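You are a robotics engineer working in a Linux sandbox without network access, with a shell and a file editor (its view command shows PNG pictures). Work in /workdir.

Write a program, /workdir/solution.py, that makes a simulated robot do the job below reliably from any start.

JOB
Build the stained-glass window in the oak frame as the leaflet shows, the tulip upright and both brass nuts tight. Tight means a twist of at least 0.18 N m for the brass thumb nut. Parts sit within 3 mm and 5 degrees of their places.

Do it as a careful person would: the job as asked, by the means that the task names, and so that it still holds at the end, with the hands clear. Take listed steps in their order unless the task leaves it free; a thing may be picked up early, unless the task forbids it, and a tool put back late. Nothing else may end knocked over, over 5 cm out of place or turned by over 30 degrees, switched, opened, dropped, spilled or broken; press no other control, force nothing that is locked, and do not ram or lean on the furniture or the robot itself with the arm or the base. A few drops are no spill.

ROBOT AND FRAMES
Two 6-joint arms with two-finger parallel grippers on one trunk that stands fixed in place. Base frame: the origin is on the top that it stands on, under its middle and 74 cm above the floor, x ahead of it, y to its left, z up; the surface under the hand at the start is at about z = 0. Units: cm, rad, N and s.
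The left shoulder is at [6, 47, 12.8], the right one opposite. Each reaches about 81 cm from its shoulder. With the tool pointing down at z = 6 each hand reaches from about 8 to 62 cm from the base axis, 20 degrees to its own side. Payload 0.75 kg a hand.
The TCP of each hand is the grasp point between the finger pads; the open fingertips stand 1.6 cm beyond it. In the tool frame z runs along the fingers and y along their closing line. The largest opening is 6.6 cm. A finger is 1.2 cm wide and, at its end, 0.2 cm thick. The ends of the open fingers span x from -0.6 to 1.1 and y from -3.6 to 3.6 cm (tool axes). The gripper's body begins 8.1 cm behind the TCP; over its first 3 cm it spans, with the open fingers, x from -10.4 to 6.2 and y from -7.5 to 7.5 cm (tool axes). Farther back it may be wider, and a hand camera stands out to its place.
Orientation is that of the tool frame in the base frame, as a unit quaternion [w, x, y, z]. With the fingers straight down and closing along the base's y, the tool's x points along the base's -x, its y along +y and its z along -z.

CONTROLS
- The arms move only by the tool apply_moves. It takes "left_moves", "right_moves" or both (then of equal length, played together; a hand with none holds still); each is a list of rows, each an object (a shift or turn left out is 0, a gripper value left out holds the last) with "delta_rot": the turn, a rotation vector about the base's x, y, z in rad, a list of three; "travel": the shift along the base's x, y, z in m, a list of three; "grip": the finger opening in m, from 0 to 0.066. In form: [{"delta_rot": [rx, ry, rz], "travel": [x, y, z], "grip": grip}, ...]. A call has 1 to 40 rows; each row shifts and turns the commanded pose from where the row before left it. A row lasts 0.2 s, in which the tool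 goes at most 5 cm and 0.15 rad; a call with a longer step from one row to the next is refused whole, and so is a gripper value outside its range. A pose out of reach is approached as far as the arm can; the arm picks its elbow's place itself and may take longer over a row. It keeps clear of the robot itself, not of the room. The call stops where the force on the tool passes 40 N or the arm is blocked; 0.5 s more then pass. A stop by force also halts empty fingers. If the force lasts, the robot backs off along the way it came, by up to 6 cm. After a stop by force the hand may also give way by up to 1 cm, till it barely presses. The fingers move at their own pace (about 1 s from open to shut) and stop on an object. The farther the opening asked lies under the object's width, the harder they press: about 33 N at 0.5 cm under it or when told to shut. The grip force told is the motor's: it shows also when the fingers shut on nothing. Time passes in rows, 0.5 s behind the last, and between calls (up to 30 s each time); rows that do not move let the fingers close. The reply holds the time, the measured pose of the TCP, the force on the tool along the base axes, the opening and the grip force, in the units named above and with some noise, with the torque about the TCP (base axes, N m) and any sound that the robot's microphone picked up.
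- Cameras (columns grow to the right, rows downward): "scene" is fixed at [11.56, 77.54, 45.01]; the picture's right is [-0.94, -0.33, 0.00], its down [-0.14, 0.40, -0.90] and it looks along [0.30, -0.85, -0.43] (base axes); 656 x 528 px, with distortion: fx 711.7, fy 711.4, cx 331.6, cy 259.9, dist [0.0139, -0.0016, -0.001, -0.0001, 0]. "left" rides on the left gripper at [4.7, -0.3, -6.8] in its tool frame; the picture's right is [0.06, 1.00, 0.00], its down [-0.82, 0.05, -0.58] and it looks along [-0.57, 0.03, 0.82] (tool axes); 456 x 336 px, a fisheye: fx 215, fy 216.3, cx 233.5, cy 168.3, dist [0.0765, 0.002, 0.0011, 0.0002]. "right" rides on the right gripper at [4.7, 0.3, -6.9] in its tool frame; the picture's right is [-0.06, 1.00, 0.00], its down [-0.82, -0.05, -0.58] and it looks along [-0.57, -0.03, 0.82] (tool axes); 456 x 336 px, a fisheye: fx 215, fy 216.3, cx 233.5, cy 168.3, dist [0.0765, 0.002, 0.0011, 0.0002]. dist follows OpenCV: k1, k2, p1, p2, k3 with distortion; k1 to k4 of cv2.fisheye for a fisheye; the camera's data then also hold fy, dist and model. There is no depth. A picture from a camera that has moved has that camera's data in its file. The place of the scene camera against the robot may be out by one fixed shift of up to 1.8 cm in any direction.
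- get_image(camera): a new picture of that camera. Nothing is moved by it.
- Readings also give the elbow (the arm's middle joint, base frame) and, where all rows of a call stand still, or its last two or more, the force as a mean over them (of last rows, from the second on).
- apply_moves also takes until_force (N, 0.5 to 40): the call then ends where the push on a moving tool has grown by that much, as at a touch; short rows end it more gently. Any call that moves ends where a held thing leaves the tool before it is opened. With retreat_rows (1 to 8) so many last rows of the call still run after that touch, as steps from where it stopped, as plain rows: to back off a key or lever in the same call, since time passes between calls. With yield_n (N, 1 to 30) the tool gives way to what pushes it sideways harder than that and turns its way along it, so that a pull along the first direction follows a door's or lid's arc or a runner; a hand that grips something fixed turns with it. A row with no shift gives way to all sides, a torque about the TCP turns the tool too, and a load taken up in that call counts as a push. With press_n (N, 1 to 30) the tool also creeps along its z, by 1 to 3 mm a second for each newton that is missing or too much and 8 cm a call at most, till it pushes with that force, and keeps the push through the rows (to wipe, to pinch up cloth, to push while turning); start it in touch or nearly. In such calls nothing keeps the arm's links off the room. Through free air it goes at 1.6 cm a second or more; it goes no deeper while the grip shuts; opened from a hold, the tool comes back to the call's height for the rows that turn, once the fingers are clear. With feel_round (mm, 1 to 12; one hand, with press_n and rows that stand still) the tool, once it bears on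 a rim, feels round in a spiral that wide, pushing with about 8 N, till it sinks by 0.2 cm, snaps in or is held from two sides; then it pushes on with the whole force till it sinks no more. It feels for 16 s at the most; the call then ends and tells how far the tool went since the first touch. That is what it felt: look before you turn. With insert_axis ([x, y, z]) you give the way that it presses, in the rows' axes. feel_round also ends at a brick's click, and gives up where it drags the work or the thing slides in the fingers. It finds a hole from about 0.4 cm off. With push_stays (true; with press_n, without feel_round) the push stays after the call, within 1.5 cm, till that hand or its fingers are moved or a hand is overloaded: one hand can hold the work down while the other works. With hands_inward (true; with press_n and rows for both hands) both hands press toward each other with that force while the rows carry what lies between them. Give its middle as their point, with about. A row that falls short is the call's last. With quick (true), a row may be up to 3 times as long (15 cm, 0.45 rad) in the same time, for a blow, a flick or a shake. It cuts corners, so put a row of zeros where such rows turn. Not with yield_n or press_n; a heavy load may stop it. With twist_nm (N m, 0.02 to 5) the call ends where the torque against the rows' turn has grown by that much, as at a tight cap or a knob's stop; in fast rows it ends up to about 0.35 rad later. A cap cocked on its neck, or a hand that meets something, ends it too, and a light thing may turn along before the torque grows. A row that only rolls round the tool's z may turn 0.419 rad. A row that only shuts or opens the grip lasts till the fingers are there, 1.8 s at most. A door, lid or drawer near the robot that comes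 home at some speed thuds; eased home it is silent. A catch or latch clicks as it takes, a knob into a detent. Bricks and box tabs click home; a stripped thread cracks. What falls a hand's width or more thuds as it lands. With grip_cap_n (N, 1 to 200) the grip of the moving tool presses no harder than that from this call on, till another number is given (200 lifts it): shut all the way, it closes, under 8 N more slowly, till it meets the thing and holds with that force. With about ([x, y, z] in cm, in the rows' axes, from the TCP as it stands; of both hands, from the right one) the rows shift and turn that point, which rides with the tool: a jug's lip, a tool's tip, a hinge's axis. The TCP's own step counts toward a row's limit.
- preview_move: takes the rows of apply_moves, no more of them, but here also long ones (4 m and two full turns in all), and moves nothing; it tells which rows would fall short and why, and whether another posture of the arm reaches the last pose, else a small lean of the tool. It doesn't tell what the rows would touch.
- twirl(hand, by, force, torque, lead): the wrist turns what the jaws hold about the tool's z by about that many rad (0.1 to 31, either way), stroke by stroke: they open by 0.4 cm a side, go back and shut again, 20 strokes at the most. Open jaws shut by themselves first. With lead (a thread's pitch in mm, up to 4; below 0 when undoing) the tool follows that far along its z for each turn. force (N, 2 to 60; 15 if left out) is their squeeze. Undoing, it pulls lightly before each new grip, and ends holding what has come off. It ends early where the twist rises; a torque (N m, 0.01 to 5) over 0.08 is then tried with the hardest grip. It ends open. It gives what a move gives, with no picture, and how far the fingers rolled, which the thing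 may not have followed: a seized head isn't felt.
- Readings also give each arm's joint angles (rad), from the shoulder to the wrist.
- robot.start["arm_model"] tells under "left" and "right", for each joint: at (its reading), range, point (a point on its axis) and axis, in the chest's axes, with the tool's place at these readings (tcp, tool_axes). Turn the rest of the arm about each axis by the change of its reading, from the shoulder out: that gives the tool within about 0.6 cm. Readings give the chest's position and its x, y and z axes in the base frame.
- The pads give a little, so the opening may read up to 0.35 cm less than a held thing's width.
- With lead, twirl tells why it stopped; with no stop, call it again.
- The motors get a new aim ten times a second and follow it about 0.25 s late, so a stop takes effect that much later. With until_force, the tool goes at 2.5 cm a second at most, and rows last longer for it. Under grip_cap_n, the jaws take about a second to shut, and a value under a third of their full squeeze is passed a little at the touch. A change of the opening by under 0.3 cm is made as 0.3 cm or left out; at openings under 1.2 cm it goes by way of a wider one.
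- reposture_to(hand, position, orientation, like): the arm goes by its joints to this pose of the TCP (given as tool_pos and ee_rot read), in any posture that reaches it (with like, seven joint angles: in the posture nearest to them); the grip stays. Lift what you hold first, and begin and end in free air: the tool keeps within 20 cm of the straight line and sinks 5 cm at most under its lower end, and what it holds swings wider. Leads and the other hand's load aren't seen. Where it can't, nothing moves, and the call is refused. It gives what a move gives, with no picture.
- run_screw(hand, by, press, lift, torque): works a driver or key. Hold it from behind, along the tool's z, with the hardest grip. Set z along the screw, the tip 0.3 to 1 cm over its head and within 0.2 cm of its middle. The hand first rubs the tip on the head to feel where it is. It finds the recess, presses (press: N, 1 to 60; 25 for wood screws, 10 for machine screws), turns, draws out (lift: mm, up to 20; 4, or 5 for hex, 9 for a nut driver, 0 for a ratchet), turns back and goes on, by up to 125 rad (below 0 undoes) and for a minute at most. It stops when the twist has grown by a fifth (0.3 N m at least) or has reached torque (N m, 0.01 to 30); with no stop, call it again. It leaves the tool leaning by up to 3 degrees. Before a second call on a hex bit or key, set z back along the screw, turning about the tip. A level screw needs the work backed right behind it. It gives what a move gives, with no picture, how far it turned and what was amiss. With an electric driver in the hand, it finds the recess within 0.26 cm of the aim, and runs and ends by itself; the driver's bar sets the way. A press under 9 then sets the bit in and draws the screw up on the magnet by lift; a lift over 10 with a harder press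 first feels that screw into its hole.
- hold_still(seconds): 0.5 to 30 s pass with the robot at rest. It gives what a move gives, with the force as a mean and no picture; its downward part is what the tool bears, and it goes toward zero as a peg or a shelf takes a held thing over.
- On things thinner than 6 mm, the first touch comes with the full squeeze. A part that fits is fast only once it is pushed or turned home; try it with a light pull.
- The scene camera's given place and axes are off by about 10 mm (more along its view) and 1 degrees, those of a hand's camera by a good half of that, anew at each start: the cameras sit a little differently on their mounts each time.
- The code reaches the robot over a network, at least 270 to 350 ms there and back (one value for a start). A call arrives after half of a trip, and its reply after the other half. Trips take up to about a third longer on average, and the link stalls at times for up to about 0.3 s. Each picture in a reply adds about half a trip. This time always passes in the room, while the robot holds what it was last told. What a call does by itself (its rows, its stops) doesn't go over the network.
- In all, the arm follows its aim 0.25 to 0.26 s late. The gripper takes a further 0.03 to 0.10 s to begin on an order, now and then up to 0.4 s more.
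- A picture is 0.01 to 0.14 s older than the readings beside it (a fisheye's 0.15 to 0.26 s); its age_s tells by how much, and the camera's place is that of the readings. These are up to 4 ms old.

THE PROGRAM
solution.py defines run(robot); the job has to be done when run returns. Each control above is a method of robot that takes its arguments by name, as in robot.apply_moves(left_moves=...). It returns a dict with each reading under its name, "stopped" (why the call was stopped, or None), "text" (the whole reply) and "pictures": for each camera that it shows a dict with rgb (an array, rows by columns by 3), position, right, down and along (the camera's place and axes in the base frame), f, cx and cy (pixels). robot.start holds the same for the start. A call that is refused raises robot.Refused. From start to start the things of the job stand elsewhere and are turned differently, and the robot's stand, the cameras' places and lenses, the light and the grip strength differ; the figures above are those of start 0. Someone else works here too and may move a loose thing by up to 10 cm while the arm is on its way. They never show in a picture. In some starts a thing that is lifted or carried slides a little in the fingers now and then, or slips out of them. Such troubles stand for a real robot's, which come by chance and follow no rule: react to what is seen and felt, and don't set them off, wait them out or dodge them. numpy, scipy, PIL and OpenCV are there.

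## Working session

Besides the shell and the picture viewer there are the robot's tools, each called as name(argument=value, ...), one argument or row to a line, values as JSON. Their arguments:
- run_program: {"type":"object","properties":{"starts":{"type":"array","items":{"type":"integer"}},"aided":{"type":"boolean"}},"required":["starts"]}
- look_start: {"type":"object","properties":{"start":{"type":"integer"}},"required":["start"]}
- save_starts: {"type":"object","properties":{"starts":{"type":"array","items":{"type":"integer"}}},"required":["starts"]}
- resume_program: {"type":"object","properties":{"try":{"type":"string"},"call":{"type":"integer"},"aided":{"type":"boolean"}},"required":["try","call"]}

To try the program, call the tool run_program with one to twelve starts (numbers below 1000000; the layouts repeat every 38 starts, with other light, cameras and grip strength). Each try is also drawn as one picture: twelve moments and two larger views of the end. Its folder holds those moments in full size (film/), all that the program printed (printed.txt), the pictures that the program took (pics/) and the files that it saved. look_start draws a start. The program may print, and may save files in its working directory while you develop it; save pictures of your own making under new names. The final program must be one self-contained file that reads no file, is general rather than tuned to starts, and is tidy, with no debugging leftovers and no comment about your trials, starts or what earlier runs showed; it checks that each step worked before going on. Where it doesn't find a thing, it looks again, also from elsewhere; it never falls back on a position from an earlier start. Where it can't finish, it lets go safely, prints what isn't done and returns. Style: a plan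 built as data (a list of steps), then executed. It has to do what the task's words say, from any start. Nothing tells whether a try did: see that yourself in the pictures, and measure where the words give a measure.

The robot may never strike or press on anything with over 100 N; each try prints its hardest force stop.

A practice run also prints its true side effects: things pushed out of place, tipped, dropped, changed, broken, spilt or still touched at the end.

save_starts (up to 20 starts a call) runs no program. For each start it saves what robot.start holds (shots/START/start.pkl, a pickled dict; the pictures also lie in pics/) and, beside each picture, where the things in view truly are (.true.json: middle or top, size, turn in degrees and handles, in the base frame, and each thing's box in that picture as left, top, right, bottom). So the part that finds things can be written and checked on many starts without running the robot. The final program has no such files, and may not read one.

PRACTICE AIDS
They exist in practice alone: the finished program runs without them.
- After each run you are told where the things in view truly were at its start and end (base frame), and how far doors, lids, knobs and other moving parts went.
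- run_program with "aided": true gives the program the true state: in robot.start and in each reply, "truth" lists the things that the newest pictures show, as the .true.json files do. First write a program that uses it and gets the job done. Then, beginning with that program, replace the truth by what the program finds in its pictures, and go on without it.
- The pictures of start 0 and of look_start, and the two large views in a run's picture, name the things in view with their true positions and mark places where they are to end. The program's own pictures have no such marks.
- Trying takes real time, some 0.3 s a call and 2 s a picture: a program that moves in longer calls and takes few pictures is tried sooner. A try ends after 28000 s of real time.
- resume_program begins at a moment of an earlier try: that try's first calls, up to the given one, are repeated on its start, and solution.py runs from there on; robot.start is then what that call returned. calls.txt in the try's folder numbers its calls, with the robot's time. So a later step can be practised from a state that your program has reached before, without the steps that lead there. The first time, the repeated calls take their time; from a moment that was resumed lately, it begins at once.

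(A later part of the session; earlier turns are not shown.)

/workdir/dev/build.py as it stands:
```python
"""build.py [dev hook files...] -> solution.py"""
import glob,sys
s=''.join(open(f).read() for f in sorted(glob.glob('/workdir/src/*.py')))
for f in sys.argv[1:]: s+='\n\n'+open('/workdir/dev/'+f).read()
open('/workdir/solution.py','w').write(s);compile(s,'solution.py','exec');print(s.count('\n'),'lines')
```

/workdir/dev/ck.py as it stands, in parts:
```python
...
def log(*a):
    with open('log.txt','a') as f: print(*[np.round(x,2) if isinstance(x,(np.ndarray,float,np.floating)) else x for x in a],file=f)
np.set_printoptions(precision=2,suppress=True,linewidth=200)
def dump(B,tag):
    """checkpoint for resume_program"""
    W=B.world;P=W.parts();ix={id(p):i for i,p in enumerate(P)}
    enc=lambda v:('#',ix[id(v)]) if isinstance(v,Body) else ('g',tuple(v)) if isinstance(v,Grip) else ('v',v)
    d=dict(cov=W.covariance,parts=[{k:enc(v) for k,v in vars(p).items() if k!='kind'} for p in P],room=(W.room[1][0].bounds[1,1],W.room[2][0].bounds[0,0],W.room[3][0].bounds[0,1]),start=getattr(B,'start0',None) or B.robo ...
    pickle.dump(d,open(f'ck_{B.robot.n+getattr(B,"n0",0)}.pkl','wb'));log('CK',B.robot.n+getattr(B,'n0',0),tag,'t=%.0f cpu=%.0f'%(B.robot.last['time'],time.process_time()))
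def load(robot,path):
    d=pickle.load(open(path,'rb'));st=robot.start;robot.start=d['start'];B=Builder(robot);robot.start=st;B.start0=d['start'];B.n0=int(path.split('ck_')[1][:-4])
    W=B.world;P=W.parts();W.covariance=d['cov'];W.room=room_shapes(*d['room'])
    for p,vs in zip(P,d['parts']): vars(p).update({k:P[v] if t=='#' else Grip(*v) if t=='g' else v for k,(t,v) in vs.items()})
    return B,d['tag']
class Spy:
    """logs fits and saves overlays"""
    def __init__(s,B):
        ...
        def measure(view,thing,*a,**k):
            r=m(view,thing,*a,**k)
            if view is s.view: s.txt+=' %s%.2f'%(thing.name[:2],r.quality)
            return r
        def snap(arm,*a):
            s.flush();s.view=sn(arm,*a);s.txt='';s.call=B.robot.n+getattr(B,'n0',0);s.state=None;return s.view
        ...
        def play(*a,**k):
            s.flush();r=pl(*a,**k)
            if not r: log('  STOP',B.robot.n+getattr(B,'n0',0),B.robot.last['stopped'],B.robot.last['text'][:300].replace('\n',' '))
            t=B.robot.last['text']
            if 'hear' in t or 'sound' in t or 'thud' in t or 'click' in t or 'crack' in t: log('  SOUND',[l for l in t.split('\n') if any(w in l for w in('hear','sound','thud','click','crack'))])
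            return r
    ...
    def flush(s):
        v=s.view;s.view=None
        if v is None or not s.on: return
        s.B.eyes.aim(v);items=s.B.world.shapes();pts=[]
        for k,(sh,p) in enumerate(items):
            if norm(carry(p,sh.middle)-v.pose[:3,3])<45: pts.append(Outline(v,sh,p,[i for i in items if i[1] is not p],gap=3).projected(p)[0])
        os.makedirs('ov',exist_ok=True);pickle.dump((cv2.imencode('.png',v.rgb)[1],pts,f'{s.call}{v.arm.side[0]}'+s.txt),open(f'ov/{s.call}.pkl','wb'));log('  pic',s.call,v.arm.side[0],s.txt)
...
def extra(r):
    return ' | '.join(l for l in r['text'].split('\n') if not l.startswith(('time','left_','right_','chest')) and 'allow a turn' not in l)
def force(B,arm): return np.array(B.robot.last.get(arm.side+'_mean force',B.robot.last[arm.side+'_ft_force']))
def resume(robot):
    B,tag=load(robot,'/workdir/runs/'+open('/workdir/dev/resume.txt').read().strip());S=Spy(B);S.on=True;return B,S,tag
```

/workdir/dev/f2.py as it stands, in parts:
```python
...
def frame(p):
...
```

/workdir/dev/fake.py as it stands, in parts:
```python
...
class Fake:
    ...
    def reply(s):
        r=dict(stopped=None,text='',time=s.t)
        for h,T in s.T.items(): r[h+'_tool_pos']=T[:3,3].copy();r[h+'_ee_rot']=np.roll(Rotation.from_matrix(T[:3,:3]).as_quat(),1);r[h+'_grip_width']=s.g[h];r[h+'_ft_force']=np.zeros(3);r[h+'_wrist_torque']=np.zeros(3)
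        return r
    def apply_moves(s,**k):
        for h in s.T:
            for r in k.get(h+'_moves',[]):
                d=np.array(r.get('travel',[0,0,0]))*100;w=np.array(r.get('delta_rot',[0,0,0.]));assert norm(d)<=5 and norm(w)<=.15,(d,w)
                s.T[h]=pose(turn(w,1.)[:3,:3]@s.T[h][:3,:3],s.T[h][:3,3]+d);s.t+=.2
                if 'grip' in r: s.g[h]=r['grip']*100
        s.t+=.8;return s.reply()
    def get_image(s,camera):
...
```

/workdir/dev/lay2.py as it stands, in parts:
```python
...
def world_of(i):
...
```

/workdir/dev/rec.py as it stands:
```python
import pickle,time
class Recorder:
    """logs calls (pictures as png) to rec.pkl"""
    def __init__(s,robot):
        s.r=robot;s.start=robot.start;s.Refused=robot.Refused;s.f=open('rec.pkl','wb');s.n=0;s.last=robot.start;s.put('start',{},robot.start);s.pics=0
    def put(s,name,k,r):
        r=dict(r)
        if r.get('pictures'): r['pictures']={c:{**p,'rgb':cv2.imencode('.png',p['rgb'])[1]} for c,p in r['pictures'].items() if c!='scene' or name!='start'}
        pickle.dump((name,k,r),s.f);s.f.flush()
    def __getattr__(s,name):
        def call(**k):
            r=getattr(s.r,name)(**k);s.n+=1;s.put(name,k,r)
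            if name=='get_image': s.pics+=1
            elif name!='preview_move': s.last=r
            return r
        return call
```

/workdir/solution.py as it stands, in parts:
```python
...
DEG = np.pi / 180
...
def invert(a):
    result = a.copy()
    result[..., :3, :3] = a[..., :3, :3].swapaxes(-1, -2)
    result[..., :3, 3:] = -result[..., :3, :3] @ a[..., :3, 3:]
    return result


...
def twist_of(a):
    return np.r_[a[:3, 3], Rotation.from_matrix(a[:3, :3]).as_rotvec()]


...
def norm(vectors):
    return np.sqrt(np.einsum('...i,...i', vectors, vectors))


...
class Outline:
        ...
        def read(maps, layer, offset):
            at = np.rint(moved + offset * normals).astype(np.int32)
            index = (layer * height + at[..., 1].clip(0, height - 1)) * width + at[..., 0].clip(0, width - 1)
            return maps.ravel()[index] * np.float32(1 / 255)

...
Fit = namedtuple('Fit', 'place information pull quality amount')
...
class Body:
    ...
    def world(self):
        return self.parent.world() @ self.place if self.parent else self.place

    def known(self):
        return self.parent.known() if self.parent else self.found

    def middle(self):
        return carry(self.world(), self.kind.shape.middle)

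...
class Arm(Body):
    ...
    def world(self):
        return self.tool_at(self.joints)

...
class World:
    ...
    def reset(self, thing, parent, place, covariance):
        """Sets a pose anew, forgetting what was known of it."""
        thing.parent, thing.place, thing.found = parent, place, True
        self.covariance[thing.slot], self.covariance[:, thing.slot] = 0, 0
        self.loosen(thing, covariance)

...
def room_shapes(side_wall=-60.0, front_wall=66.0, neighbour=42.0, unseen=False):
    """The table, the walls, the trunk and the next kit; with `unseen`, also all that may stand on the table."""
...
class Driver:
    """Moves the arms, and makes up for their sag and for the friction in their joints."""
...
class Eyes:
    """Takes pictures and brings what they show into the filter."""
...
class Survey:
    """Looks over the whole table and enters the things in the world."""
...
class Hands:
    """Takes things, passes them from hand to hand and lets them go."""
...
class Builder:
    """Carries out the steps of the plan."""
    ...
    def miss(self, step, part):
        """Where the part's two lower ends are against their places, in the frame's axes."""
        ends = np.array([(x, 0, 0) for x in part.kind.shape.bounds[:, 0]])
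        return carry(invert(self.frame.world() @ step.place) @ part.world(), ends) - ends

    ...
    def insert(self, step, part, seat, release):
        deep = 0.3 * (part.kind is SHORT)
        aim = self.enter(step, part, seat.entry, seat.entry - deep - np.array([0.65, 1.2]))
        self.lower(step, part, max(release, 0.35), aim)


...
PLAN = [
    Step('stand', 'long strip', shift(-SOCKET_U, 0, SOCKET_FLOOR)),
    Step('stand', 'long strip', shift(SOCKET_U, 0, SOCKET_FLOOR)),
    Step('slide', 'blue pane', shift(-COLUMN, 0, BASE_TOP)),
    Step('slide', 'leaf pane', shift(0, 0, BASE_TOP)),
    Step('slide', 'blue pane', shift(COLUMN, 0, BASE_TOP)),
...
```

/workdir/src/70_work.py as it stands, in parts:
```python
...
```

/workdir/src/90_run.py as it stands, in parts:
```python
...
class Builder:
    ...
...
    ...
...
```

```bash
            if not stand.found and self.eyes.find([stand], views):
                for view in self.eyes.best_views(views, stand, 9)[3:]:
                    self.eyes.measure(view, stand)
        if not (all(stand.found for stand in self.stands) and self.name_panes(views)):
            return False
        clear = [view for view in views if view.table is not GLARING]
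        self.find_walls(clear)
        self.find_leaflet(clear)
        for things in self.loose:
            self.eyes.find(things, views)
        return True

    def search(self, thing):
        """Looks for a thing that is not where it was thought to be: about there, and then all over the table."""
        last, views = thing.middle() * (1, 1, 0), []
        for radius, count in ((13, 2), (20, 2)) if thing.found or thing.missing else ():
            for _ in range(count):
                point = last + RANDOM.normal(0, radius / 3 * (radius > 13), 3) * (1, 1, 0) + Z
                view = self.eyes.view_of([point], (26, 38), (50, 89), lambda backs: 10 * norm(backs[:, :2]),
                                         self.world.shapes([thing] + self.stands[1:]), views)
                views += [view] if view else []
            if views and self.recognise(thing, views, last, radius):
                return
        for scatter in (0.0, 5.0):
            if self.recognise(thing, self.sweep(scatter), last, np.inf):
                return
        raise Trouble(f'the {thing.name} is nowhere to be seen')

    def find_again(self, thing, views, centre, radius):
        """Finds a thing within a circle, with the heading nearest to its last; else leaves it as it was."""
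        before, last = self.world.save(), thing.world()
        if not self.eyes.find([thing], views, lambda spots: norm(spots[..., :2] - centre[:2]) < radius, True):
            self.world.restore(before)
            return False
        if thing.kind in (FRAME, RACK) and thing.place[:3, 0] @ last[:3, 0] < 0:
            self.world.relabel(thing, BOTH_WAYS[1])
        if thing.kind is PANE:
            set_upright(self.world, thing, *self.eyes.face_colours(thing, views))
        return True

    def recognise(self, thing, views, centre, radius):
        """Checks the stands in these views, and then looks for the thing: in its stand, if it has one, or about."""
        for stand in self.stands:
            if max(self.eyes.shown(view, stand) for view in views) > 40:
                quality, state = self.eyes.try_out(stand, None, stand.place, spread(0.5, 0.5, 0.01, 0.03, 0.03, 2), views)
                if quality > 0.5 or not self.find_again(stand, views, stand.middle(), 16) and quality > 0.35:
                    self.world.restore(state)
        if thing in self.stands:
            return not thing.missing
        if thing.parent and not thing.parent.missing:
            quality, state = self.eyes.try_out(thing, thing.parent, thing.place, spread(0.2, 0.1, 0.1, 1.5, 1.5, 1.5), views)
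            if quality > 0.35:
                self.world.restore(state)
                return True
        return self.find_again(thing, views, centre, radius)

'''+s[b:]
s=s.replace("        self.panes = [","        self.stands = [self.frame, self.board, self.rack]\n        self.panes = [",1)
s=s.replace('''        if len(sizes) < 2 or sizes[1:, -1].max() < 300:
            return
''','''        if len(sizes) < 2 or sizes[1:, -1].max() < 300 or not any(view.arm.side == 'left' for view in views):
            self.world.room += UNSEEN_LEAFLET
            return
''')
s=s.replace('''        self.world.room = room_shapes(y[rows].min() - 3.5, x[:, columns].max() - 0.5, self.rack.middle()[1] + 20)
''','''        seen = rows.any() and columns.any() and any(view.arm.side == 'right' for view in views)
        walls = (y[rows].min() - 3.5, x[:, columns].max() - 0.5) if seen else ()
        self.world.room = room_shapes(*walls, neighbour=self.rack.middle()[1] + 20)
''')
s=s.replace('''    if marks is not None and np.corrcoef''','''    if marks is not None and len(marks) > 20 and np.corrcoef''')
open(f,'w').write(s)
E
cat > src/70_work.py <<'E'


# ---------------------------------------------------------------- taking and passing things

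class Hands:
    """Takes things, passes them from hand to hand and lets them go."""

    def __init__(self, world, driver, eyes):
        self.world, self.driver, self.eyes = world, driver, eyes

    def in_hand(self, thing, *sigmas):
        """A covariance for a held thing from deviations in the tool's axes."""
        to_thing = adjoint(invert(thing.place) @ shift(*PAD))
        return to_thing @ spread(*sigmas) @ to_thing.T

    def sighted(self, view, thing):
        """Looks whether a thing, and the stand that it rests in, are where they were."""
        enough, stand = max(0.4 - 0.08 * thing.misses, 0.2), thing.parent
        if isinstance(stand, Arm):
            return self.eyes.measure(view, thing).quality > enough - 0.15
        if stand is None:
            to_thing = adjoint(invert(pose(thing.place[:3, :3], thing.place[:3, 3] - thing.middle())))
            narrow, wide = (to_thing @ spread(size, size, size / 4, size, size, 6 * size) @ to_thing.T for size in (0.1, 0.7))
            return self.eyes.follow(view, thing, narrow, wide, enough).quality > enough
        if self.eyes.follow(view, stand, STAYED, NUDGED).quality > 0.6:
            enough -= 0.15
        return self.eyes.measure(view, thing).quality > enough

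    def reach(self, thing, pick):
        """Brings the open fingers round a thing, looking at it on the way."""
        arm = pick.arm
        self.driver.grip(arm, pick.opening)
        self.driver.travel(arm, arm.joints_for(thing.world() @ pick.tool @ shift(z=-STAND_OFF)))
        for back in (STAND_OFF, 2.6):
            self.driver.glide(arm, thing.world() @ pick.tool @ shift(z=-back))
            view = self.eyes.snap(arm)
            self.eyes.measure_fingers(view)
            if not self.sighted(view, thing):
                raise Trouble(f'the {thing.name} is not seen where it was')
        for _ in range(3):
            target = thing.world() @ pick.tool
            if not self.driver.glide(arm, target, 0.8) or norm(target[:3, 3] - arm.world()[:3, 3]) < 0.18:
                break
        if norm(target[:3, 3] - arm.world()[:3, 3]) > 0.6:
            raise Trouble(f'the fingers do not get round the {thing.name}')

    def shut_on(self, thing, pick):
        """Shuts the fingers. Their gap tells whether they hold the thing, and which way up a strip lay."""
        arm, grip, stand = pick.arm, pick.grip, thing.parent
        self.driver.grip(arm, 0.0)
        if thing.kind in (SHORT, LONG) and grip.width < 2 and (arm.opening > 0.98) != (grip.width > 1):
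            along = X if thing.kind is SHORT else Z
            quarter = shift(*thing.kind.shape.middle) @ turn(along, np.pi / 2) @ shift(*-thing.kind.shape.middle)
            width = 1.2 if arm.opening > 0.98 else 0.9
            held = Grip(quarter @ grip.tool, width, grip.cost, thing.kind is LONG or width < 1)
        else:
            held = grip
        if not max(held.width - 0.45, EMPTY) < arm.opening < held.width + 0.25:
            raise Trouble(f'the fingers missed the {thing.name}')
        off = twist_of(invert(pick.tool) @ invert(thing.world()) @ arm.world()) * (1, 0, 1, 0, 1, 0)
        arm.load, arm.grip = thing, held
        self.world.reset(thing, arm, invert(held.tool @ twisted(off)), np.zeros((6, 6)))
        self.world.loosen(thing, self.in_hand(thing, 0.12, 0.03, 0.12, 1.0, 2.0, 1.0))
        if stand and stand.kind:
            self.world.loosen(stand, spread(0.3, 0.3, 0, 0, 0, 1.5))

    def grasp(self, thing, pick):
        """Takes hold of a thing; if that fails, the hand opens and draws back."""
        try:
            self.reach(thing, pick)
            self.shut_on(thing, pick)
        except Trouble:
            thing.misses += 1
            thing.missing = not isinstance(thing.parent, Arm)
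            self.driver.grip(pick.arm, pick.opening)
            self.back_off(pick.arm)
            raise

    def take(self, thing, pick):
        arm, lift = pick.arm, lift_for(thing)
        self.driver.park(arm.other)
        self.grasp(thing, pick)
        self.driver.glide(arm, shift(z=lift) @ arm.world())
        self.check_hold(arm)

    def check_hold(self, arm):
        """Looks where the held thing now sits in the fingers, and gives that view."""
        thing, view = arm.load, self.eyes.snap(arm)
        self.eyes.follow(view, thing, self.in_hand(thing, 0.04, 0, 0.04, 0.2, 0.6, 0.2),
                         self.in_hand(thing, 0.35, 0, 0.35, 0.5, 7.0, 0.5))
        return view

    def held_grip(self, arm):
        return arm.grip._replace(tool=invert(arm.load.place))

    def let_go(self, arm, parent, room=0.8):
        thing, arm.load = arm.load, None
        self.world.attach(thing, parent)
        self.driver.grip(arm, opening_for(arm.grip, room))

    def back_off(self, arm, distance=STAND_OFF):
        """Draws the hand away, the clearest way between straight back and straight up."""
        tool, obstacles = arm.world(), self.world.obstacles(arm)
        ways = [unit(share * Z - (1 - share) * tool[:3, 2] + 0.01 * X) for share in (0, 0.25, 0.5, 0.75, 1)]
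        paths = [straight(arm, tool, shift(*way * distance) @ tool) for way in ways]
        marks = []
        for joints in paths:
            gaps = clearance(arm, joints[1:], obstacles, cap=1.0)
            marks.append(gaps.min() + gaps.mean() + 20 * min(joint_room(arm.side, joints).min(), 0))
        self.driver.follow(arm, paced(arm.side, paths[np.argmax(marks)].clip(*joint_limits(arm.side) + [[-0.04], [0.04]]), 1.5, 0.09))

    def hand_over(self, thing, pick, meeting):
        giver, taker = pick.arm.other, pick.arm
        self.driver.park(taker)
        self.driver.travel(giver, meeting)
        self.check_hold(giver)
        self.grasp(thing, pick)
        giver.load = None
        self.driver.grip(giver, opening_for(giver.grip, 1.0))
        self.driver.glide(giver, giver.world() @ shift(z=-STAND_OFF))
        self.check_hold(taker)

    def put_down(self, arm, place):
        thing = arm.load
        self.driver.park(arm.other)
        self.driver.travel(arm, arm.joints_for(shift(z=STAND_OFF) @ place @ invert(thing.place)))
        self.check_hold(arm)
        for height in (1.0, 0.05):
            self.driver.glide(arm, shift(z=height) @ place @ invert(thing.place), 0.7)
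        self.let_go(arm, None, 1.0)
        self.world.reset(thing, None, place, spread(0.3, 0.3, 0.2, 3, 3, 3))
        self.back_off(arm)


# ---------------------------------------------------------------- fitting the parts

PECKS, PITCH, NUT_START = 24, 0.1, 0.6
TIGHT = 0.3


class Fitting:
    """Brings a held part into its place in the frame."""

    def __init__(self, world, driver, eyes, planner, hands, frame):
        self.world, self.driver, self.eyes, self.planner, self.hands = world, driver, eyes, planner, hands
        self.frame, self.watching = frame, False

    def seat(self, step):
        height, place = step.place[2, 3], self.frame.world() @ step.place
        if step.action == 'stand':
            return Seat(place, BASE_TOP - height, 0)
        if step.part == SHORT.name:
            return Seat(place, POST_TOP + 0.6 - height, 7)
        if step.action == 'slide':
            return Seat(place, POST_TOP - height, 11 if height == BASE_TOP else 4)
        return Seat(place, STUD_TOP - height, 0)

    def built(self):
        return [thing for thing in self.world.things if thing.built]

    def see_frame(self, views):
        """Fits the frame and what stands in it to these views."""
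        fits = []
        for view in views:
            fits.append(self.eyes.follow(view, self.frame, STAYED, NUDGED))
            for thing in self.built():
                if thing.kind in (LONG, RAIL):
                    self.eyes.measure(view, thing)
        fits = [seen for seen in fits if seen.amount > 25]
        if fits and max(seen.quality for seen in fits) < 0.35:
            self.frame.missing = True
            raise Trouble('the frame is not seen where it was')

    def watch(self, part):
        """Looks at the held part and the frame with both cameras."""
        arm = part.parent
        views = [self.hands.check_hold(arm)] + ([self.eyes.snap(arm.other)] if self.watching else [])
        self.see_frame(views)
        for view in views[1:]:
            self.eyes.measure(view, part)

    def goal(self, step, part, height, aside=(0, 0)):
        """The tool's pose that holds the part so high over its place."""
        return self.frame.world() @ shift(*aside, height) @ step.place @ invert(part.place)

    def miss(self, step, part):
        """Where the part's two lower ends are against their places, in the frame's axes."""
        ends = np.array([(x, 0, 0) for x in part.kind.shape.bounds[:, 0] * (part.kind is not NUT)])
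        return carry(invert(self.frame.world() @ step.place) @ part.world(), ends) - ends

    def height(self, step, part):
        return self.miss(step, part)[:, 2].mean()

    def bring_over(self, step, part):
        """Takes the part over its place and the other camera to where it sees it enter; gives the height of release."""
        arm, seat = part.parent, self.seat(step)
        cost, place, release = self.planner.placings(part, seat, arm, [self.hands.held_grip(arm)])[0]
        if not np.isfinite(cost):
            raise Trouble(f'the {part.name} cannot be seated as it is held')
        self.world.relabel(part, invert(invert(seat.place) @ place))
        self.driver.park(arm.other)
        self.driver.travel(arm, arm.joints_for(self.goal(step, part, seat.entry + HOVER)))
        ends = part.kind.shape.bounds[:, 0] * (0.9 if part.kind is not NUT else 0)
        points = carry(seat.place, np.array([(x, 0, seat.entry + 0.3) for x in ends]))
        own = unit(arm.camera.world()[:3, 3] - points.mean(0))
        keep_off = [shape for height in (seat.entry, (seat.entry + release) / 2, release)
                    for shape in arm.shapes(arm.joints_for(self.goal(step, part, height)))]
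        across = seat.place[:3, 1] * (step.action != 'stand')
        self.driver.grip(arm.other, WIDEST)
        self.watching = self.eyes.go_to_see(
            arm.other, points, (14, 38), (10, 65), lambda backs: 8 * (backs @ own) ** 2 - 8 * (backs @ across) ** 2,
            self.world.shapes([part]), keep_off)
        self.watch(part)
        return release

    def guides(self, step, height):
        """How far the grooves on a column's two sides lie off their places, where the part is so high."""
        offsets = np.zeros((2, 2))
        for strip in self.built() if step.action == 'slide' else ():
            side = strip.place[0, 3] - step.place[0, 3]
            if strip.kind is LONG and abs(side) < COLUMN:
                point = carry(strip.place, Z * (step.place[2, 3] + height - SOCKET_FLOOR))
                offsets[int(side > 0)] = point[:2] - (np.sign(point[0]) * SOCKET_U, 0)
        return offsets

    def hover(self, step, part, height, aim):
        for _ in range(4):
            self.driver.settle(part.parent, self.goal(step, part, height, aim), -Z)
            if np.abs(self.miss(step, part)[:, :2] - aim).max() < 0.07:
                break

    def press(self, step, part, level, aim):
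        """Lowers the part slowly toward a level, and gives the height that it reaches."""
        arm = part.parent
        way = straight(arm, arm.world(), self.goal(step, part, level, aim))
        self.driver.follow(arm, paced(arm.side, way, 0.5, 0.03), touching=True)
        return self.height(step, part)

    def feel_stud(self, step, nut, top):
        """Touches the stud's top with the nut's rim, and gives the height at which that happens."""
        aside = 0.75 * (invert(self.frame.world()) @ nut.parent.world())[:2, 1]
        self.hover(step, nut, top + 0.5, aside)
        touch = self.press(step, nut, top - 0.55, aside)
        self.driver.glide(nut.parent, self.goal(step, nut, top + 0.8, aside), 0.8)
        return np.clip(touch, top - 0.3, top + 0.3)

    def enter(self, step, part):
        """Pecks with the part at its guides' mouth, in ever wider rings, until it goes in."""
        arm, mouth = part.parent, self.seat(step).entry
        depths = np.array([0.55] if part.kind is NUT else [0.65, 1.2]) + 0.3 * (part.kind is SHORT)
        for attempt in range(PECKS):
            if attempt % 4 == 0:
                self.driver.settle(arm, self.goal(step, part, mouth + 0.6), -Z)
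                self.watch(part)
                if part.kind is NUT:
                    mouth = self.feel_stud(step, part, self.seat(step).entry)
            aim = self.guides(step, mouth).mean(0)
            aim += 0.035 * np.sqrt(max(attempt - 1, 0)) * np.array([np.cos(2.4 * attempt), np.sin(2.4 * attempt)])
            self.hover(step, part, mouth + 0.35, aim)
            if all(self.press(step, part, level, aim) < level + 0.24 for level in mouth - depths):
                return aim
            self.driver.glide(arm, self.goal(step, part, mouth + 0.8, aim), 0.8)
        raise Trouble(f'the {part.name} does not go in')

    def lower(self, step, part, height, aim):
        """Lowers the part in its guides, a little at a time."""
        top = self.height(step, part)
        for level in np.linspace(top, height, int((top - height) / 2.0) + 2)[1:] if top > height else ():
            self.driver.glide(part.parent, self.goal(step, part, level, aim), 0.8)
            if self.height(step, part) > level + 0.45:
                raise Trouble(f'the {part.name} jams')

    def insert(self, step, part):
        """Brings the part into its guides, lowers it as far as the hand can, lets it go and looks where it is."""
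        arm, release = part.parent, self.bring_over(step, part)
        try:
            aim = self.enter(step, part)
            if part.kind is not NUT:
                self.lower(step, part, max(release, 0.35), aim)
        except Trouble:
            if arm.load:
                self.driver.glide(arm, shift(z=self.seat(step).entry + HOVER - self.height(step, part)) @ arm.world())
                raise
        top = self.height(step, part)
        if arm.load:
            self.hands.let_go(arm, self.frame)
        self.world.loosen(self.frame, spread(0.05, 0.05, 0, 0, 0, 0.2))
        self.hands.back_off(arm)
        self.locate(step, part, [NUT_START] if part.kind is NUT else np.arange(0, top + 0.1, 0.6))

    def locate(self, step, part, heights):
        """Looks at which of these heights over its place the part has come to rest; it is expected at the first."""
        doubt = spread(0.04, 0.04, 0.05, 1, 1, 1.5) if part.kind is LONG else spread(
            0.08, 0.08, 0.2, 6 if part.kind is SHORT else 1, 1, 1)
        self.world.reset(part, self.frame, shift(z=heights[0]) @ step.place, doubt)
        points = carry(part.world(), part.kind.shape.middle + 0.7 * (part.kind.shape.corners[::3] - part.kind.shape.middle))
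        across, views, fresh = self.frame.world()[:3, 1], [], [self.eyes.snap(arm) for arm in self.world.arms]
        for attempt in range(4):
            self.see_frame(fresh)
            views += fresh
            trials = [self.eyes.try_out(part, self.frame, shift(z=height) @ step.place, doubt, views) for height in heights]
            marks = np.array([quality for quality, _ in trials]) - 0.1 * (np.arange(len(trials)) > 0)
            if marks.argmax() == 0 and marks[0] > 0.5 - 0.08 * attempt or marks.max() > 0.4 and attempt > 1:
                self.world.restore(trials[marks.argmax()][1])
                if marks.argmax() > 0:
                    raise Trouble(f'the {part.name} has stuck above its place')
                return
            view = attempt < 3 and self.eyes.view_of(points, (15, 34), (5, 55), lambda backs: -12 * (backs @ across) ** 2,
                                                     self.world.shapes([part]), views[2:])
            fresh = [view] if view else []
        self.world.lose(part)
        raise Trouble(f'the {part.name} is not seen in its place')

    def stroke(self, step, pick, height, start, angle):
        """Shuts the fingers on the nut at one heading and turns it. Gives how far, and whether the twist ended that."""
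        arm = pick.arm

        def swing(first, last, level, **options):
            seat = self.frame.world() @ shift(z=level) @ step.place
            tools = np.array([seat @ turn(Z, -heading) @ pick.tool for heading in np.linspace(first, last, 20)])
            return self.driver.follow(arm, paced(arm.side, arm.joints_for(tools), 1.5, 0.13), **options)

        def heading():
            offset = invert(self.frame.world() @ step.place) @ arm.world() @ invert(pick.tool)
            return np.pi / 2 - (np.arctan2(offset[1, 0], offset[0, 0]) + 1.5 * np.pi) % (2 * np.pi) + np.pi

        swing(heading(), start, height)
        self.driver.grip(arm, 0.0)
        held = abs(arm.opening - pick.grip.width + 0.15) < 0.3
        if held:
            swing(start, start + angle, height - 0.05, touching=True, twist_nm=TIGHT)
        turned, stalled = heading() - start, 'torque' in (self.driver.stop or '')
        self.driver.grip(arm, pick.opening)
        if not held:
            raise Trouble('the fingers missed the nut')
        return turned, stalled

    def screw(self, step, nut):
        """Turns a nut that sits on its stud until two strokes in a row stall, the second almost at once."""
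        pick, angle = self.planner.stroke(nut, self.seat(step))
        arm, stalls, turns = pick.arm, 0, 0.0
        self.driver.park(arm.other)
        try:
            self.hands.reach(nut, pick)
            start = height = np.clip(self.height(step, nut), 0, NUT_START)
            for count in range(int(10 * 2 * np.pi / angle)):
                turned, stalled = self.stroke(step, pick, max(height, 0), 0.0, angle)
                stalls = stalls + 1 if stalled and (stalls == 0 or turned < 30 * DEG) else int(stalled)
                if stalls == 2 and height > 0.25:
                    stalls, turned = 0, turned + self.stroke(step, pick, height, angle, -angle)[0]
                turns += turned / (2 * np.pi)
                height = start - PITCH * turns
                nut.place = shift(z=max(height, 0)) @ step.place
                if stalls == 2 or height < -0.3:
                    break
                if count % 3 == 1:
                    self.see_frame([self.eyes.snap(arm)])
        finally:
            self.hands.back_off(arm)
        self.locate(step, nut, [0.0, NUT_START])
        if stalls < 2:
            raise Trouble('the nut does not get tight')
E
python3 - <<'E'
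f='/workdir/src/90_run.py';s=open(f).read()
s+='''ATTEMPTS = 8


class Builder:
    """Carries out the steps of the plan."""

    def __init__(self, robot):
        self.robot, self.world = robot, World(robot.start)
        self.driver = Driver(robot, self.world)
        self.eyes = Eyes(robot, self.world, self.driver)
        self.planner = Planner(self.world)
        self.hands = Hands(self.world, self.driver, self.eyes)
        self.survey = Survey(self.world, self.driver, self.eyes)
        self.frame = self.survey.frame
        self.fitting = Fitting(self.world, self.driver, self.eyes, self.planner, self.hands, self.frame)

    def parts_for(self, step):
        """The parts that can serve for a step; the one in a hand or in the frame, if there is one, comes alone."""
        parts = [thing for thing in self.world.things if thing.name == step.part and not thing.built]
        for thing in [self.frame] + parts:
            if thing.missing:
                self.survey.search(thing)
        if not any(part.known() for part in parts):
            self.survey.search(parts[0])
        begun = [part for part in parts if part.parent is self.frame or isinstance(part.parent, Arm)]
        return begun or [part for part in parts if part.known()]

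    def fetch(self, step, parts):
        """Brings one of the parts into a hand that can seat it, by way of the other hand or the table if need be."""
        seat, part = self.fitting.seat(step), parts[0]
        outlook = self.planner.outlook(part, seat)
        for _ in range(8):
            if not isinstance(part.parent, Arm):
                part, pick = self.planner.choose(parts, outlook)
                if pick is None:
                    for thing in parts:
                        thing.missing = True
                    raise Trouble(f'no hand can bring the {step.part} to its place')
                self.hands.take(part, pick)
            arm, held, parts = part.parent, self.hands.held_grip(part.parent), [part]
            own = self.planner.placings(part, seat, arm, [held])[0][0]
            pick, meeting = self.planner.takeover(part, arm, held, outlook, own)
            place = self.planner.stopover(part, arm, held, outlook, pick.cost if pick else own)
            if place is not None:
                self.hands.put_down(arm, place)
            elif pick:
                self.hands.hand_over(part, pick, meeting)
            else:
                return part
        raise Trouble(f'the {step.part} does not come into a hand that can seat it')

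    def attempt(self, step):
        parts = self.parts_for(step)
        part = parts[0]
        on_stud = step.action == 'screw' and part.parent is self.frame
        if not on_stud:
            part = self.fetch(step, parts)
            self.fitting.insert(step, part)
        if step.action == 'screw':
            self.fitting.screw(step, part)
        part.built = True

    def carry_out(self, step):
        for remaining in reversed(range(ATTEMPTS)):
            try:
                return self.attempt(step)
            except Trouble as trouble:
                if not remaining:
                    raise
                print(f'Trying again, as {trouble}.')

    def clear_hands(self):
        """Lays down whatever is still held, and takes the arms out of the way."""
        for arm in self.world.arms:
            for place in self.planner.resting_places(arm.load, arm, self.hands.held_grip(arm))[:3] if arm.load else ():
                with contextlib.suppress(Trouble):
                    if arm.load:
                        self.hands.put_down(arm, place)
        for arm in self.world.arms:
            with contextlib.suppress(Trouble):
                self.driver.park(arm)


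def run(robot):
    builder, done = Builder(robot), 0
    try:
        builder.survey.run(robot.start)
        for step in PLAN:
            builder.carry_out(step)
            done += 1
        print('The window is built and both nuts are tight.')
    except Trouble as trouble:
        print(f'Stopped, as {trouble}. Not done: ' + ', '.join(f'{step.action} the {step.part}' for step in PLAN[done:]))
    finally:
        builder.clear_hands()
'''
open(f,'w').write(s)
f='/workdir/src/35_kinds.py';s=open(f).read()
s=s.replace("BOTH_WAYS = np.eye(4), turn(Z, np.pi)\n","STAYED, NUDGED = spread(0.01, 0.01, 0, 0, 0, 0.03), spread(0.8, 0.8, 0, 0, 0, 3)\nBOTH_WAYS = np.eye(4), turn(Z, np.pi)\n");open(f,'w').write(s)
E
cd dev; sed -i "s/^def seat_of.*/def seat_of(step,frame): return Fitting.seat(namedtuple('B','frame')(frame),step)/" lay2.py
cat > lay3.py <<'E'
"""dry run of the planner over a layout"""
from lay2 import *
PASS=pickle.load(open('passes.pkl','rb')) if os.path.exists('passes.pkl') else {}
def dry(i,verbose=False,frame=None):
    W,S=world_of(i);P=Planner(W);P.passes=PASS;out=[];t0=time.process_time();C=np.zeros((6,6))
    if frame is not None: S.frame.place=frame(S.frame.place)
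    for k,step in enumerate(PLAN):
        seat=seat_of(step,S.frame);c=[t for t in W.things if t.name==step.part and not t.built and t.known()]
        O=P.outlook(c[0],seat);th=c[0];tag='';tot=0
        if not np.isfinite(min(o.min() for o in O.values())): tag='NOSEAT'
        else:
          for n in range(8):
            if not isinstance(th.parent,Arm):
                t2,pk=P.choose(c,O)
                if pk is None: tag+='NOPICK(%.0f,%.0f)'%tuple(th.middle()[:2]);break
                th=t2;c=[th];arm,held=pk.arm,pk.grip;tw=twist_of(invert(pk.tool)@held.tool)
                if norm(tw[3:])>.01: tag+='a'
                if held.width==6: tag+='e'
                if n==0: tot=pk.cost
                arm.joints=arm.joints_for(shift(z=3)@th.world()@held.tool);W.reset(th,arm,invert(held.tool),C)
            own,_,rel=P.placings(th,seat,arm,[held])[0];pk,m=P.takeover(th,arm,held,O,own);pl=P.stopover(th,arm,held,O,pk.cost if pk else own)
            if pl is not None: tag+='p';W.reset(th,None,pl,C)
            elif pk: tag+='h';arm.joints=m;pl=th.world();arm,held=pk.arm,pk.grip;arm.joints=arm.joints_for(pl@held.tool);W.reset(th,arm,invert(held.tool),C)
            else:
                if not np.isfinite(own): tag+='STUCK'
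                elif rel>7.5: tag+='d%.1f'%rel
                if np.isfinite(own): tot-=rel+6*(rel>7.5)
                break
          else: tag+='LOOP'
        W.reset(th,S.frame,step.place,C)
        if step.action=='screw':
            try:
                pk,a=P.stroke(th,seat)
                if a<3: tag+='s%d/%d'%(a/DEG,np.arccos(-pk.tool[2,2])/DEG)
            except Trouble: tag+='NOTURN'
        th.built=True
        if tot>14: tag+='$%d'%tot
        if tag: out.append(f'{k}{step.part[0].upper()}:'+tag)
    F=S.frame.world();print(i,'F(%.0f,%.0f;%.0f)'%(*F[:2,3],np.arctan2(F[1,0],F[0,0])/DEG%180),' '.join(out),'%.0fs'%(time.process_time()-t0),flush=True)
if __name__=='__main__':
    for i in map(int,sys.argv[1:]): dry(i)
    pickle.dump(PASS,open('passes.pkl','wb'))
E
rm -f passes.pkl; time python3 lay3.py 0 3
```

```text
0 F(37,-0;88) 4B:d9.0 10s
3 F(24,-5;82) 7S:a 11s
real	0m22.501s
user	0m20.964s
sys	0m1.387s
```

```bash
cd /workdir/dev; (python3 lay3.py $(seq 1 2 37) > ../tmp/a.txt 2>&1 &  python3 lay3.py $(seq 2 2 36) > ../tmp/b.txt 2>&1; wait); sort -n ../tmp/a.txt ../tmp/b.txt
```

```text
1 F(34,-1;90) 4B:hh$15 5s
2 F(37,1;121) 7S:a 12B:s130/19 8s
3 F(24,-5;82) 7S:a 8s
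4 F(33,-3;89) 2B:h 7S:eh$15 8s
5 F(37,-3;86) 3L:d8.0 4B:hhh$20 7S:a 12B:s169/10 8s
6 F(28,-3;19) 2B:hhh$21 3L:h 4B:h 8A:h 9T:h 10A:h 12B:s130/10 13B:s119/29 3s
7 F(26,-1;170) 2B:hhhd9.0$21 8A:h 12B:s80/29 13B:s130/19 3s
8 F(29,1;59) 7S:h 6s
9 F(43,-17;169) 3L:h 4B:hd10.0 9T:h 13B:s130/29 4s
10 F(32,-7;91) 3L:h 4B:h 12B:s169/10 5s
11 F(34,0;175) 12B:s110/40 5s
12 F(20,-5;10) 3L:hhh$21 4B:h 10A:hh$15 12B:s70/40 3s
13 F(34,-6;6) 2B:h 3L:h 4B:h 7S:h 8A:h 9T:h 10A:h 12B:s140/50 8s
14 F(14,-20;43) 3L:d9.5 13B:s100/29 3s
15 F(39,-2;84) 3L:d10.0 4B:h 5S:a 7S:a 12B:s150/10 11s
16 F(39,-7;1) 3L:d10.0 4B:hhh$20 7S:a 9T:h 10A:h 12B:s119/40 5s
17 F(35,-3;87) 4B:h 7S:a 6s
18 F(29,6;17) 5S:h 7S:h 11T:h 13B:s140/10 17s
19 F(43,-13;15) 2B:d8.5 3L:h 4B:hd10.0 7S:a 10A:h 13B:as110/40 8s
20 F(35,-3;89) 4B:h 5s
21 F(19,-9;178) 2B:h 3L:h 4B:h 7S:a 8A:h 9T:h 10A:h 13B:s70/50 8s
22 F(32,2;7) 12B:s140/50 5s
23 F(36,-1;91) 4B:d8.5 7S:a 9s
24 F(34,1;143) 5S:h 6S:h 7S:h 11T:h 12B:s140/40 20s
25 F(51,-4;6) 2B:NOSEAT 3L:hd10.5 4B:h 5S:NOSEAT 8A:NOSEAT 12B:STUCKs40/59$14 13B:s140/29 18s
26 F(37,0;98) 7S:ah$25 8s
27 F(34,0;14) 2B:hd9.0 3L:h 4B:h 9T:h 10A:hhh$19 12B:s130/50 8s
28 F(26,-4;97) 4B:d8.5 6S:a 7S:ah$25 17s
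29 F(20,-4;62) 4B:hh$17 13B:s140/19 5s
30 F(33,1;82) 7S:a 11s
31 F(24,-6;177) 2B:hh$16 3L:h$16 4B:ehhh$25 7S:h 9T:ehhh$22 10A:h 13B:s80/29 12s
32 F(41,-12;1) 3L:h 4B:hd9.5 7S:a 9T:h 10A:h 12B:s130/40 7s
33 F(29,-4;23) 2B:hhh$21 3L:h 4B:ehhh$25 7S:a 8A:h 9T:ehhh$22 10A:h 12B:s110/29 13s
34 F(35,-2;88) 4B:h 11s
35 F(31,-2;3) 2B:hd9.0 3L:h 4B:hd10.0 8A:h 13B:s119/40 6s
36 F(24,-4;163) 3L:h 4B:h$14 9T:h 10A:h 12B:s70/50 7s
37 F(13,0;100) 2B:NOSEAT 3L:hd10.5 4B:d8.5 5S:NOSEAT 8A:NOSEAT 9T:h 11T:a 12B:s90/40 13B:s110/19 6s
```

```bash
cd /workdir/dev; cat > h_6.py <<'E'
plain_run=run
def wrap(o,name,before=None,after=None):
    f=getattr(o,name)
    def g(*a,**k):
        if before: before(*a)
        r=f(*a,**k)
        if after: after(r,*a)
        return r
    setattr(o,name,g)
def run(robot):
    robot=Recorder(robot)
    if robot.start.get('time',9)==0: B=Builder(robot);S=Spy(B);k0=None
    else: B,S,k0=resume(robot);k0=k0[0] if isinstance(k0,tuple) else k0
    D,H,F,E,W=B.driver,B.hands,B.fitting,B.eyes,B.world;cur={};N=lambda:robot.n+getattr(B,'n0',0);seen=[];troubles=[];lean=lambda a:round(np.arccos(-a.world()[2,2])/DEG)
    def truths(v,*a):
        for t in robot.pic.get('truth') or []:
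            c=np.array(t['centre']);same=[o for o in seen if o['name']==t['name']]
            held=[a.load for a in W.arms if a.load and norm(a.load.middle()-c)<4 and a.load.name.split()[0] in t['name']]
            if held: log('    held-err',N(),held[0].middle()-c,'tilt',t['tilt'],round(np.arccos(min(1,abs(held[0].world()[2,2])))/DEG));continue
            if t['name']=='oak frame' and B.frame.found: cur['fe']=B.frame.world()[:2,3]-c[:2]
            if not any(norm(c-o['centre'])<.25 and abs(o['tilt']-t['tilt'])<3 and abs(o['yaw']-t['yaw'])<2 for o in same):
                if S.on and 'nut' not in t['name'] or S.on and c[2]<20: log('    TRUTH',N(),t['name'],c,t['yaw'],t['tilt'])
                seen.append(t)
    wrap(E,'snap',after=truths)
    def moved(r,arm,*a):
        if 'sp' in cur and arm.load: m=F.miss(*cur['sp']);log('    at',N(),m[:,0].mean(),m[:,1],'z',m[:,2],'F',force(B,arm))
    wrap(D,'follow',after=moved)
    wrap(H,'reach',lambda t,p:log('  reach',N(),t.name,t.middle(),p.arm.side,'w',p.grip.width,'open',p.opening,'cost',p.cost,'askew',twist_of(invert(p.grip.tool)@p.tool)[3:]/DEG,'misses',t.misses))
    wrap(H,'shut_on',after=lambda r,t,p:log('  shut',N(),p.arm.opening,'lean',lean(p.arm),twist_of(p.arm.grip.tool@t.place)*[1,1,1,57,57,57]))
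    wrap(H,'check_hold',after=lambda r,a:log('  hold',N(),a.opening,twist_of(a.load.place@a.grip.tool)*[1,1,1,57,57,57]))
    wrap(H,'hand_over',lambda *a:log(' HANDOVER',N()));wrap(H,'put_down',lambda *a:log(' PUTDOWN',N(),a[1][:3,3]))
    wrap(B.survey,'search',lambda t:log(' SEARCH',N(),t.name,t.middle()),lambda r,t:log(' found',N(),t.middle(),t.world()[2,:3]))
    wrap(F,'insert',lambda s,p:(cur.pop('sp',0),dump(B,(cur['k'],'held'))))
    wrap(F,'bring_over',after=lambda r,s,p:(log(' over',N(),'release',r,'watch',F.watching,'lean',lean(p.parent),'frame-err',cur.get('fe')),cur.update(sp=(s,p))))
    wrap(F,'feel_stud',after=lambda r,*a:log('  stud',r))
    wrap(F,'locate',lambda *a:cur.pop('sp',0),lambda r,s,p,h:log(' located',N(),twist_of(invert(s.place)@p.place)*[1,1,1,57,57,57]))
    wrap(E,'try_out',after=lambda r,t,par,pl,*a:S.on and log('   try',t.name[:5],pl[:3,3],'%.2f'%r[0]))
    wrap(F,'screw',lambda *a:dump(B,(cur['k'],'screw')))
    wrap(F,'stroke',after=lambda r,s,p,h,*a:log('  stroke',N(),p.arm.side,'lean',lean(p.arm),'h',h,'turned',r[0]/DEG,r[1],[(t['foot_top_z'][0],t['yaw']) for t in robot.pic.get('truth') or [] if 'nut' in t['name'] and t['centre'][2]>20]))
    at=B.attempt
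    def attempt(step):
        try: at(step)
        except Trouble as e: cur.pop('sp',0);log('TROUBLE',N(),e);troubles.append(f'{cur["k"]}@{N()}:{e}');dump(B,(cur['k'],'trouble'));raise
    B.attempt=attempt
    global print
    pr,print=print,lambda *a:None
    k=k0 or 0;cur['k']=-1
    try:
        if k0 is None: B.survey.run(robot.start);log('survey',[t.name for t in W.things if not t.known()])
        S.on=True
        for k in range(k0 or 0,LAST if 'LAST' in globals() else 14):
            cur['k']=k;log('STEP',k,PLAN[k].part);dump(B,k);B.carry_out(PLAN[k])
        k+=1
    except Trouble as e: log('GIVE UP',e)
    except Exception:
        import traceback;log(traceback.format_exc());troubles.append('CRASH '+traceback.format_exc()[-300:])
    B.clear_hands();S.flush();log('END',k,troubles);pr('done',k,'t=%.0f cpu=%.0f'%(robot.last['time'],time.process_time()),[t[:60] for t in troubles[:8]])
E
python3 - <<'E'
def sub(f,a,b):
    s=open(f).read();assert s.count(a)==1,(f,a,s.count(a));open(f,'w').write(s.replace(a,b))
sub('rec.py',"if name=='get_image': s.pics+=1","if name=='get_image': s.pics+=1;s.pic=r")
sub('rec.py',"s.pics=0","s.pics=0;s.pic={}")
sub('ck.py',"if not r: log('  STOP',B.robot.n+getattr(B,'n0',0),B.robot.last['stopped'],B.robot.last['text'][:300].replace('\\n',' '))","if not r: log('  STOP',B.robot.n+getattr(B,'n0',0),B.driver.stop,extra(B.robot.last)[:200])")
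sub('ck.py',"if view is s.view: s.txt+=","if view is s.view and len(s.txt)<90: s.txt+=")
sub('fake.py',"        s.t+=.8;return s.reply()","""        s.t+=.8;r=s.reply()
        if 'twist_nm' in k:
            s.k=getattr(s,'k',0)+sum(norm(np.array(x.get('delta_rot',[0,0,0.]))) for h in s.T for x in k.get(h+'_moves',[]))
        return r
    def hold_still(s,seconds): return s.reply()""")
E
cat > fk.py <<'E'
import os,pickle,sys;os.makedirs('/workdir/tmp/fk',exist_ok=True);os.chdir('/workdir/tmp/fk')
exec(open('/workdir/solution.py').read());exec(open('/workdir/dev/fake.py').read())
sys.path.insert(0,'/workdir/dev');import lay2
I=int(sys.argv[1])
def srun(s,start):
    W,S=lay2.world_of(I)
    for a,b in zip(s.world.things,W.things):
        a.name=b.name
        if b.found: s.world.reset(a,None,b.place,np.zeros((6,6)))
    s.world.room=room_shapes(W.room[1][0].bounds[1,1],W.room[2][0].bounds[0,0],W.room[3][0].bounds[0,1])
    for a in s.world.arms: s.eyes.snap(a,start['pictures'][a.side])
Survey.run=srun;Eyes.measure=lambda s,v,t,e=0:Fit(0,0,0,.8,50);Eyes.measure_fingers=lambda s,v:0
g=Driver.grip
def grip(s,arm,o,**k): g(s,arm,o or s.w-.1,**k)
Driver.grip=grip;_co=Hands.reach
def co(s,t,p): s.driver.w=p.grip.width;_co(s,t,p)
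Hands.reach=co;_st=Fitting.stroke
def st(s,step,pick,h,*a): r=_st(s,step,pick,h,*a);return (r[0],False) if h>0 else (.1,True)
Fitting.stroke=st
_fs=Fitting.feel_stud;Fitting.feel_stud=lambda s,st,n,top:(_fs(s,st,n,top),top)[1]
open('log.txt','w');run(Fake(I))
E
cd ..; python3 dev/build.py rec.py ck.py h_6.py; time python3 dev/fk.py 0; tail -30 tmp/fk/log.txt | cut -c1-200
```

```text
2438 linesTraceback (most recent call last):
  File "<string>", line 2430, in run
  File "<string>", line 2334, in log
TypeError: run.<locals>.<lambda>() got an unexpected keyword argument 'file'

During handling of the above exception, another exception occurred:

Traceback (most recent call last):
  File "/workdir/dev/fk.py", line 21, in <module>
    open('log.txt','w');run(Fake(I))
                        ~~~^^^^^^^^^
  File "<string>", line 2437, in run
  File "<string>", line 2334, in log
TypeError: run.<locals>.<lambda>() got an unexpected keyword argument 'file'

real	0m1.325s
user	0m1.596s
sys	0m0.110s
```

```bash
cd /workdir; python3 - <<'E'
s=open('dev/ck.py').read()
s=s.replace("as f: print(*[np.round(x,2) if isinstance(x,(np.ndarray,float,np.floating)) else x for x in a],file=f)","as f: f.write(' '.join(str(np.round(x,2) if isinstance(x,(np.ndarray,float,np.floating)) else x) for x in a)+'\\n')")
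open('dev/ck.py','w').write(s)
E
python3 dev/build.py rec.py ck.py h_6.py; time python3 dev/fk.py 0; tail -30 tmp/fk/log.txt | cut -c1-200
```

```text
2438 lines
done 14 t=1631 cpu=90 ['0@11:the fingers do not get round the long strip', '5@186:the fingers do not get round the short strip', '5@207:the fingers do not get round the short strip']
 located 562 [0.  0.  0.6 0.  0.  0. ]
CK 562 (13, 'screw') t=1379 cpu=88
  pic 562 r  oa0.80 lo0.80 lo0.80 to0.80 br0.80
  reach 563 brass nut [ 36.43 -10.89  22.78] right w 2.56 open 3.6 cost 0.0 askew [0. 0. 0.] misses 0
  pic 567 r  oa0.80 br0.80
  pic 569 r  oa0.80 br0.80
  stroke 574 right lean 4 h 0.6 turned 180.16 False []
  stroke 578 right lean 4 h 0.55 turned 180.22 False []
  pic 579 r  oa0.80 lo0.80 lo0.80 to0.80
  stroke 583 right lean 4 h 0.5 turned 180.27 False []
  stroke 587 right lean 4 h 0.45 turned 180.25 False []
  stroke 591 right lean 4 h 0.4 turned 180.22 False []
  pic 592 r  oa0.80 lo0.80 lo0.80 to0.80
  stroke 596 right lean 4 h 0.35 turned 180.21 False []
  stroke 600 right lean 4 h 0.3 turned 180.17 False []
  stroke 604 right lean 4 h 0.25 turned 180.19 False []
  pic 605 r  oa0.80 lo0.80 lo0.80 to0.80
  stroke 609 right lean 4 h 0.2 turned 180.21 False []
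  stroke 613 right lean 4 h 0.15 turned 180.23 False []
  stroke 617 right lean 4 h 0.1 turned 180.24 False []
  pic 618 r  oa0.80 lo0.80 lo0.80 to0.80
  stroke 622 right lean 4 h 0.05 turned 180.24 False []
  stroke 626 right lean 4 h 0 turned 5.73 True []
  stroke 630 right lean 4 h 0 turned 5.73 True []
  pic 632 l 
   try brass [10.5   0.   20.68] 0.67
   try brass [10.5   0.   21.28] 0.67
 located 633 [0. 0. 0. 0. 0. 0.]
  pic 633 r  oa0.80 lo0.80 lo0.80 to0.80 br0.80 br0.80
END 14 ['0@11:the fingers do not get round the long strip', '5@186:the fingers do not get round the short strip', '5@207:the fingers do not get round the short strip']
real	0m56.663s
user	1m28.972s
sys	0m1.638s
```

```bash
cd /workdir; python3 - <<'E'
def sub(f,a,b):
    s=open(f).read();assert s.count(a)==1,(f,a,s.count(a));open(f,'w').write(s.replace(a,b))
sub('src/70_work.py',"return np.pi / 2 - (np.arctan2(offset[1, 0], offset[0, 0]) + 1.5 * np.pi) % (2 * np.pi) + np.pi","return (np.pi / 2 - np.arctan2(offset[1, 0], offset[0, 0])) % (2 * np.pi) - np.pi / 2")
E
python3 dev/build.py rec.py ck.py h_6.py; python3 dev/fk.py 31
```

```text
2438 lines
done 14 t=2445 cpu=133 ['7@308:the fingers do not get round the short strip', '7@324:the fingers do not get round the short strip', '7@339:the fingers do not get round the short strip', '7@354:the fingers do not get round the short strip', '8@397:the fingers do not get round the amber pane', '8@414:the fingers do not get round the amber pane', '9@503:the fingers do not get round the tulip pane', '10@549:the fingers do not get round the amber pane']
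```

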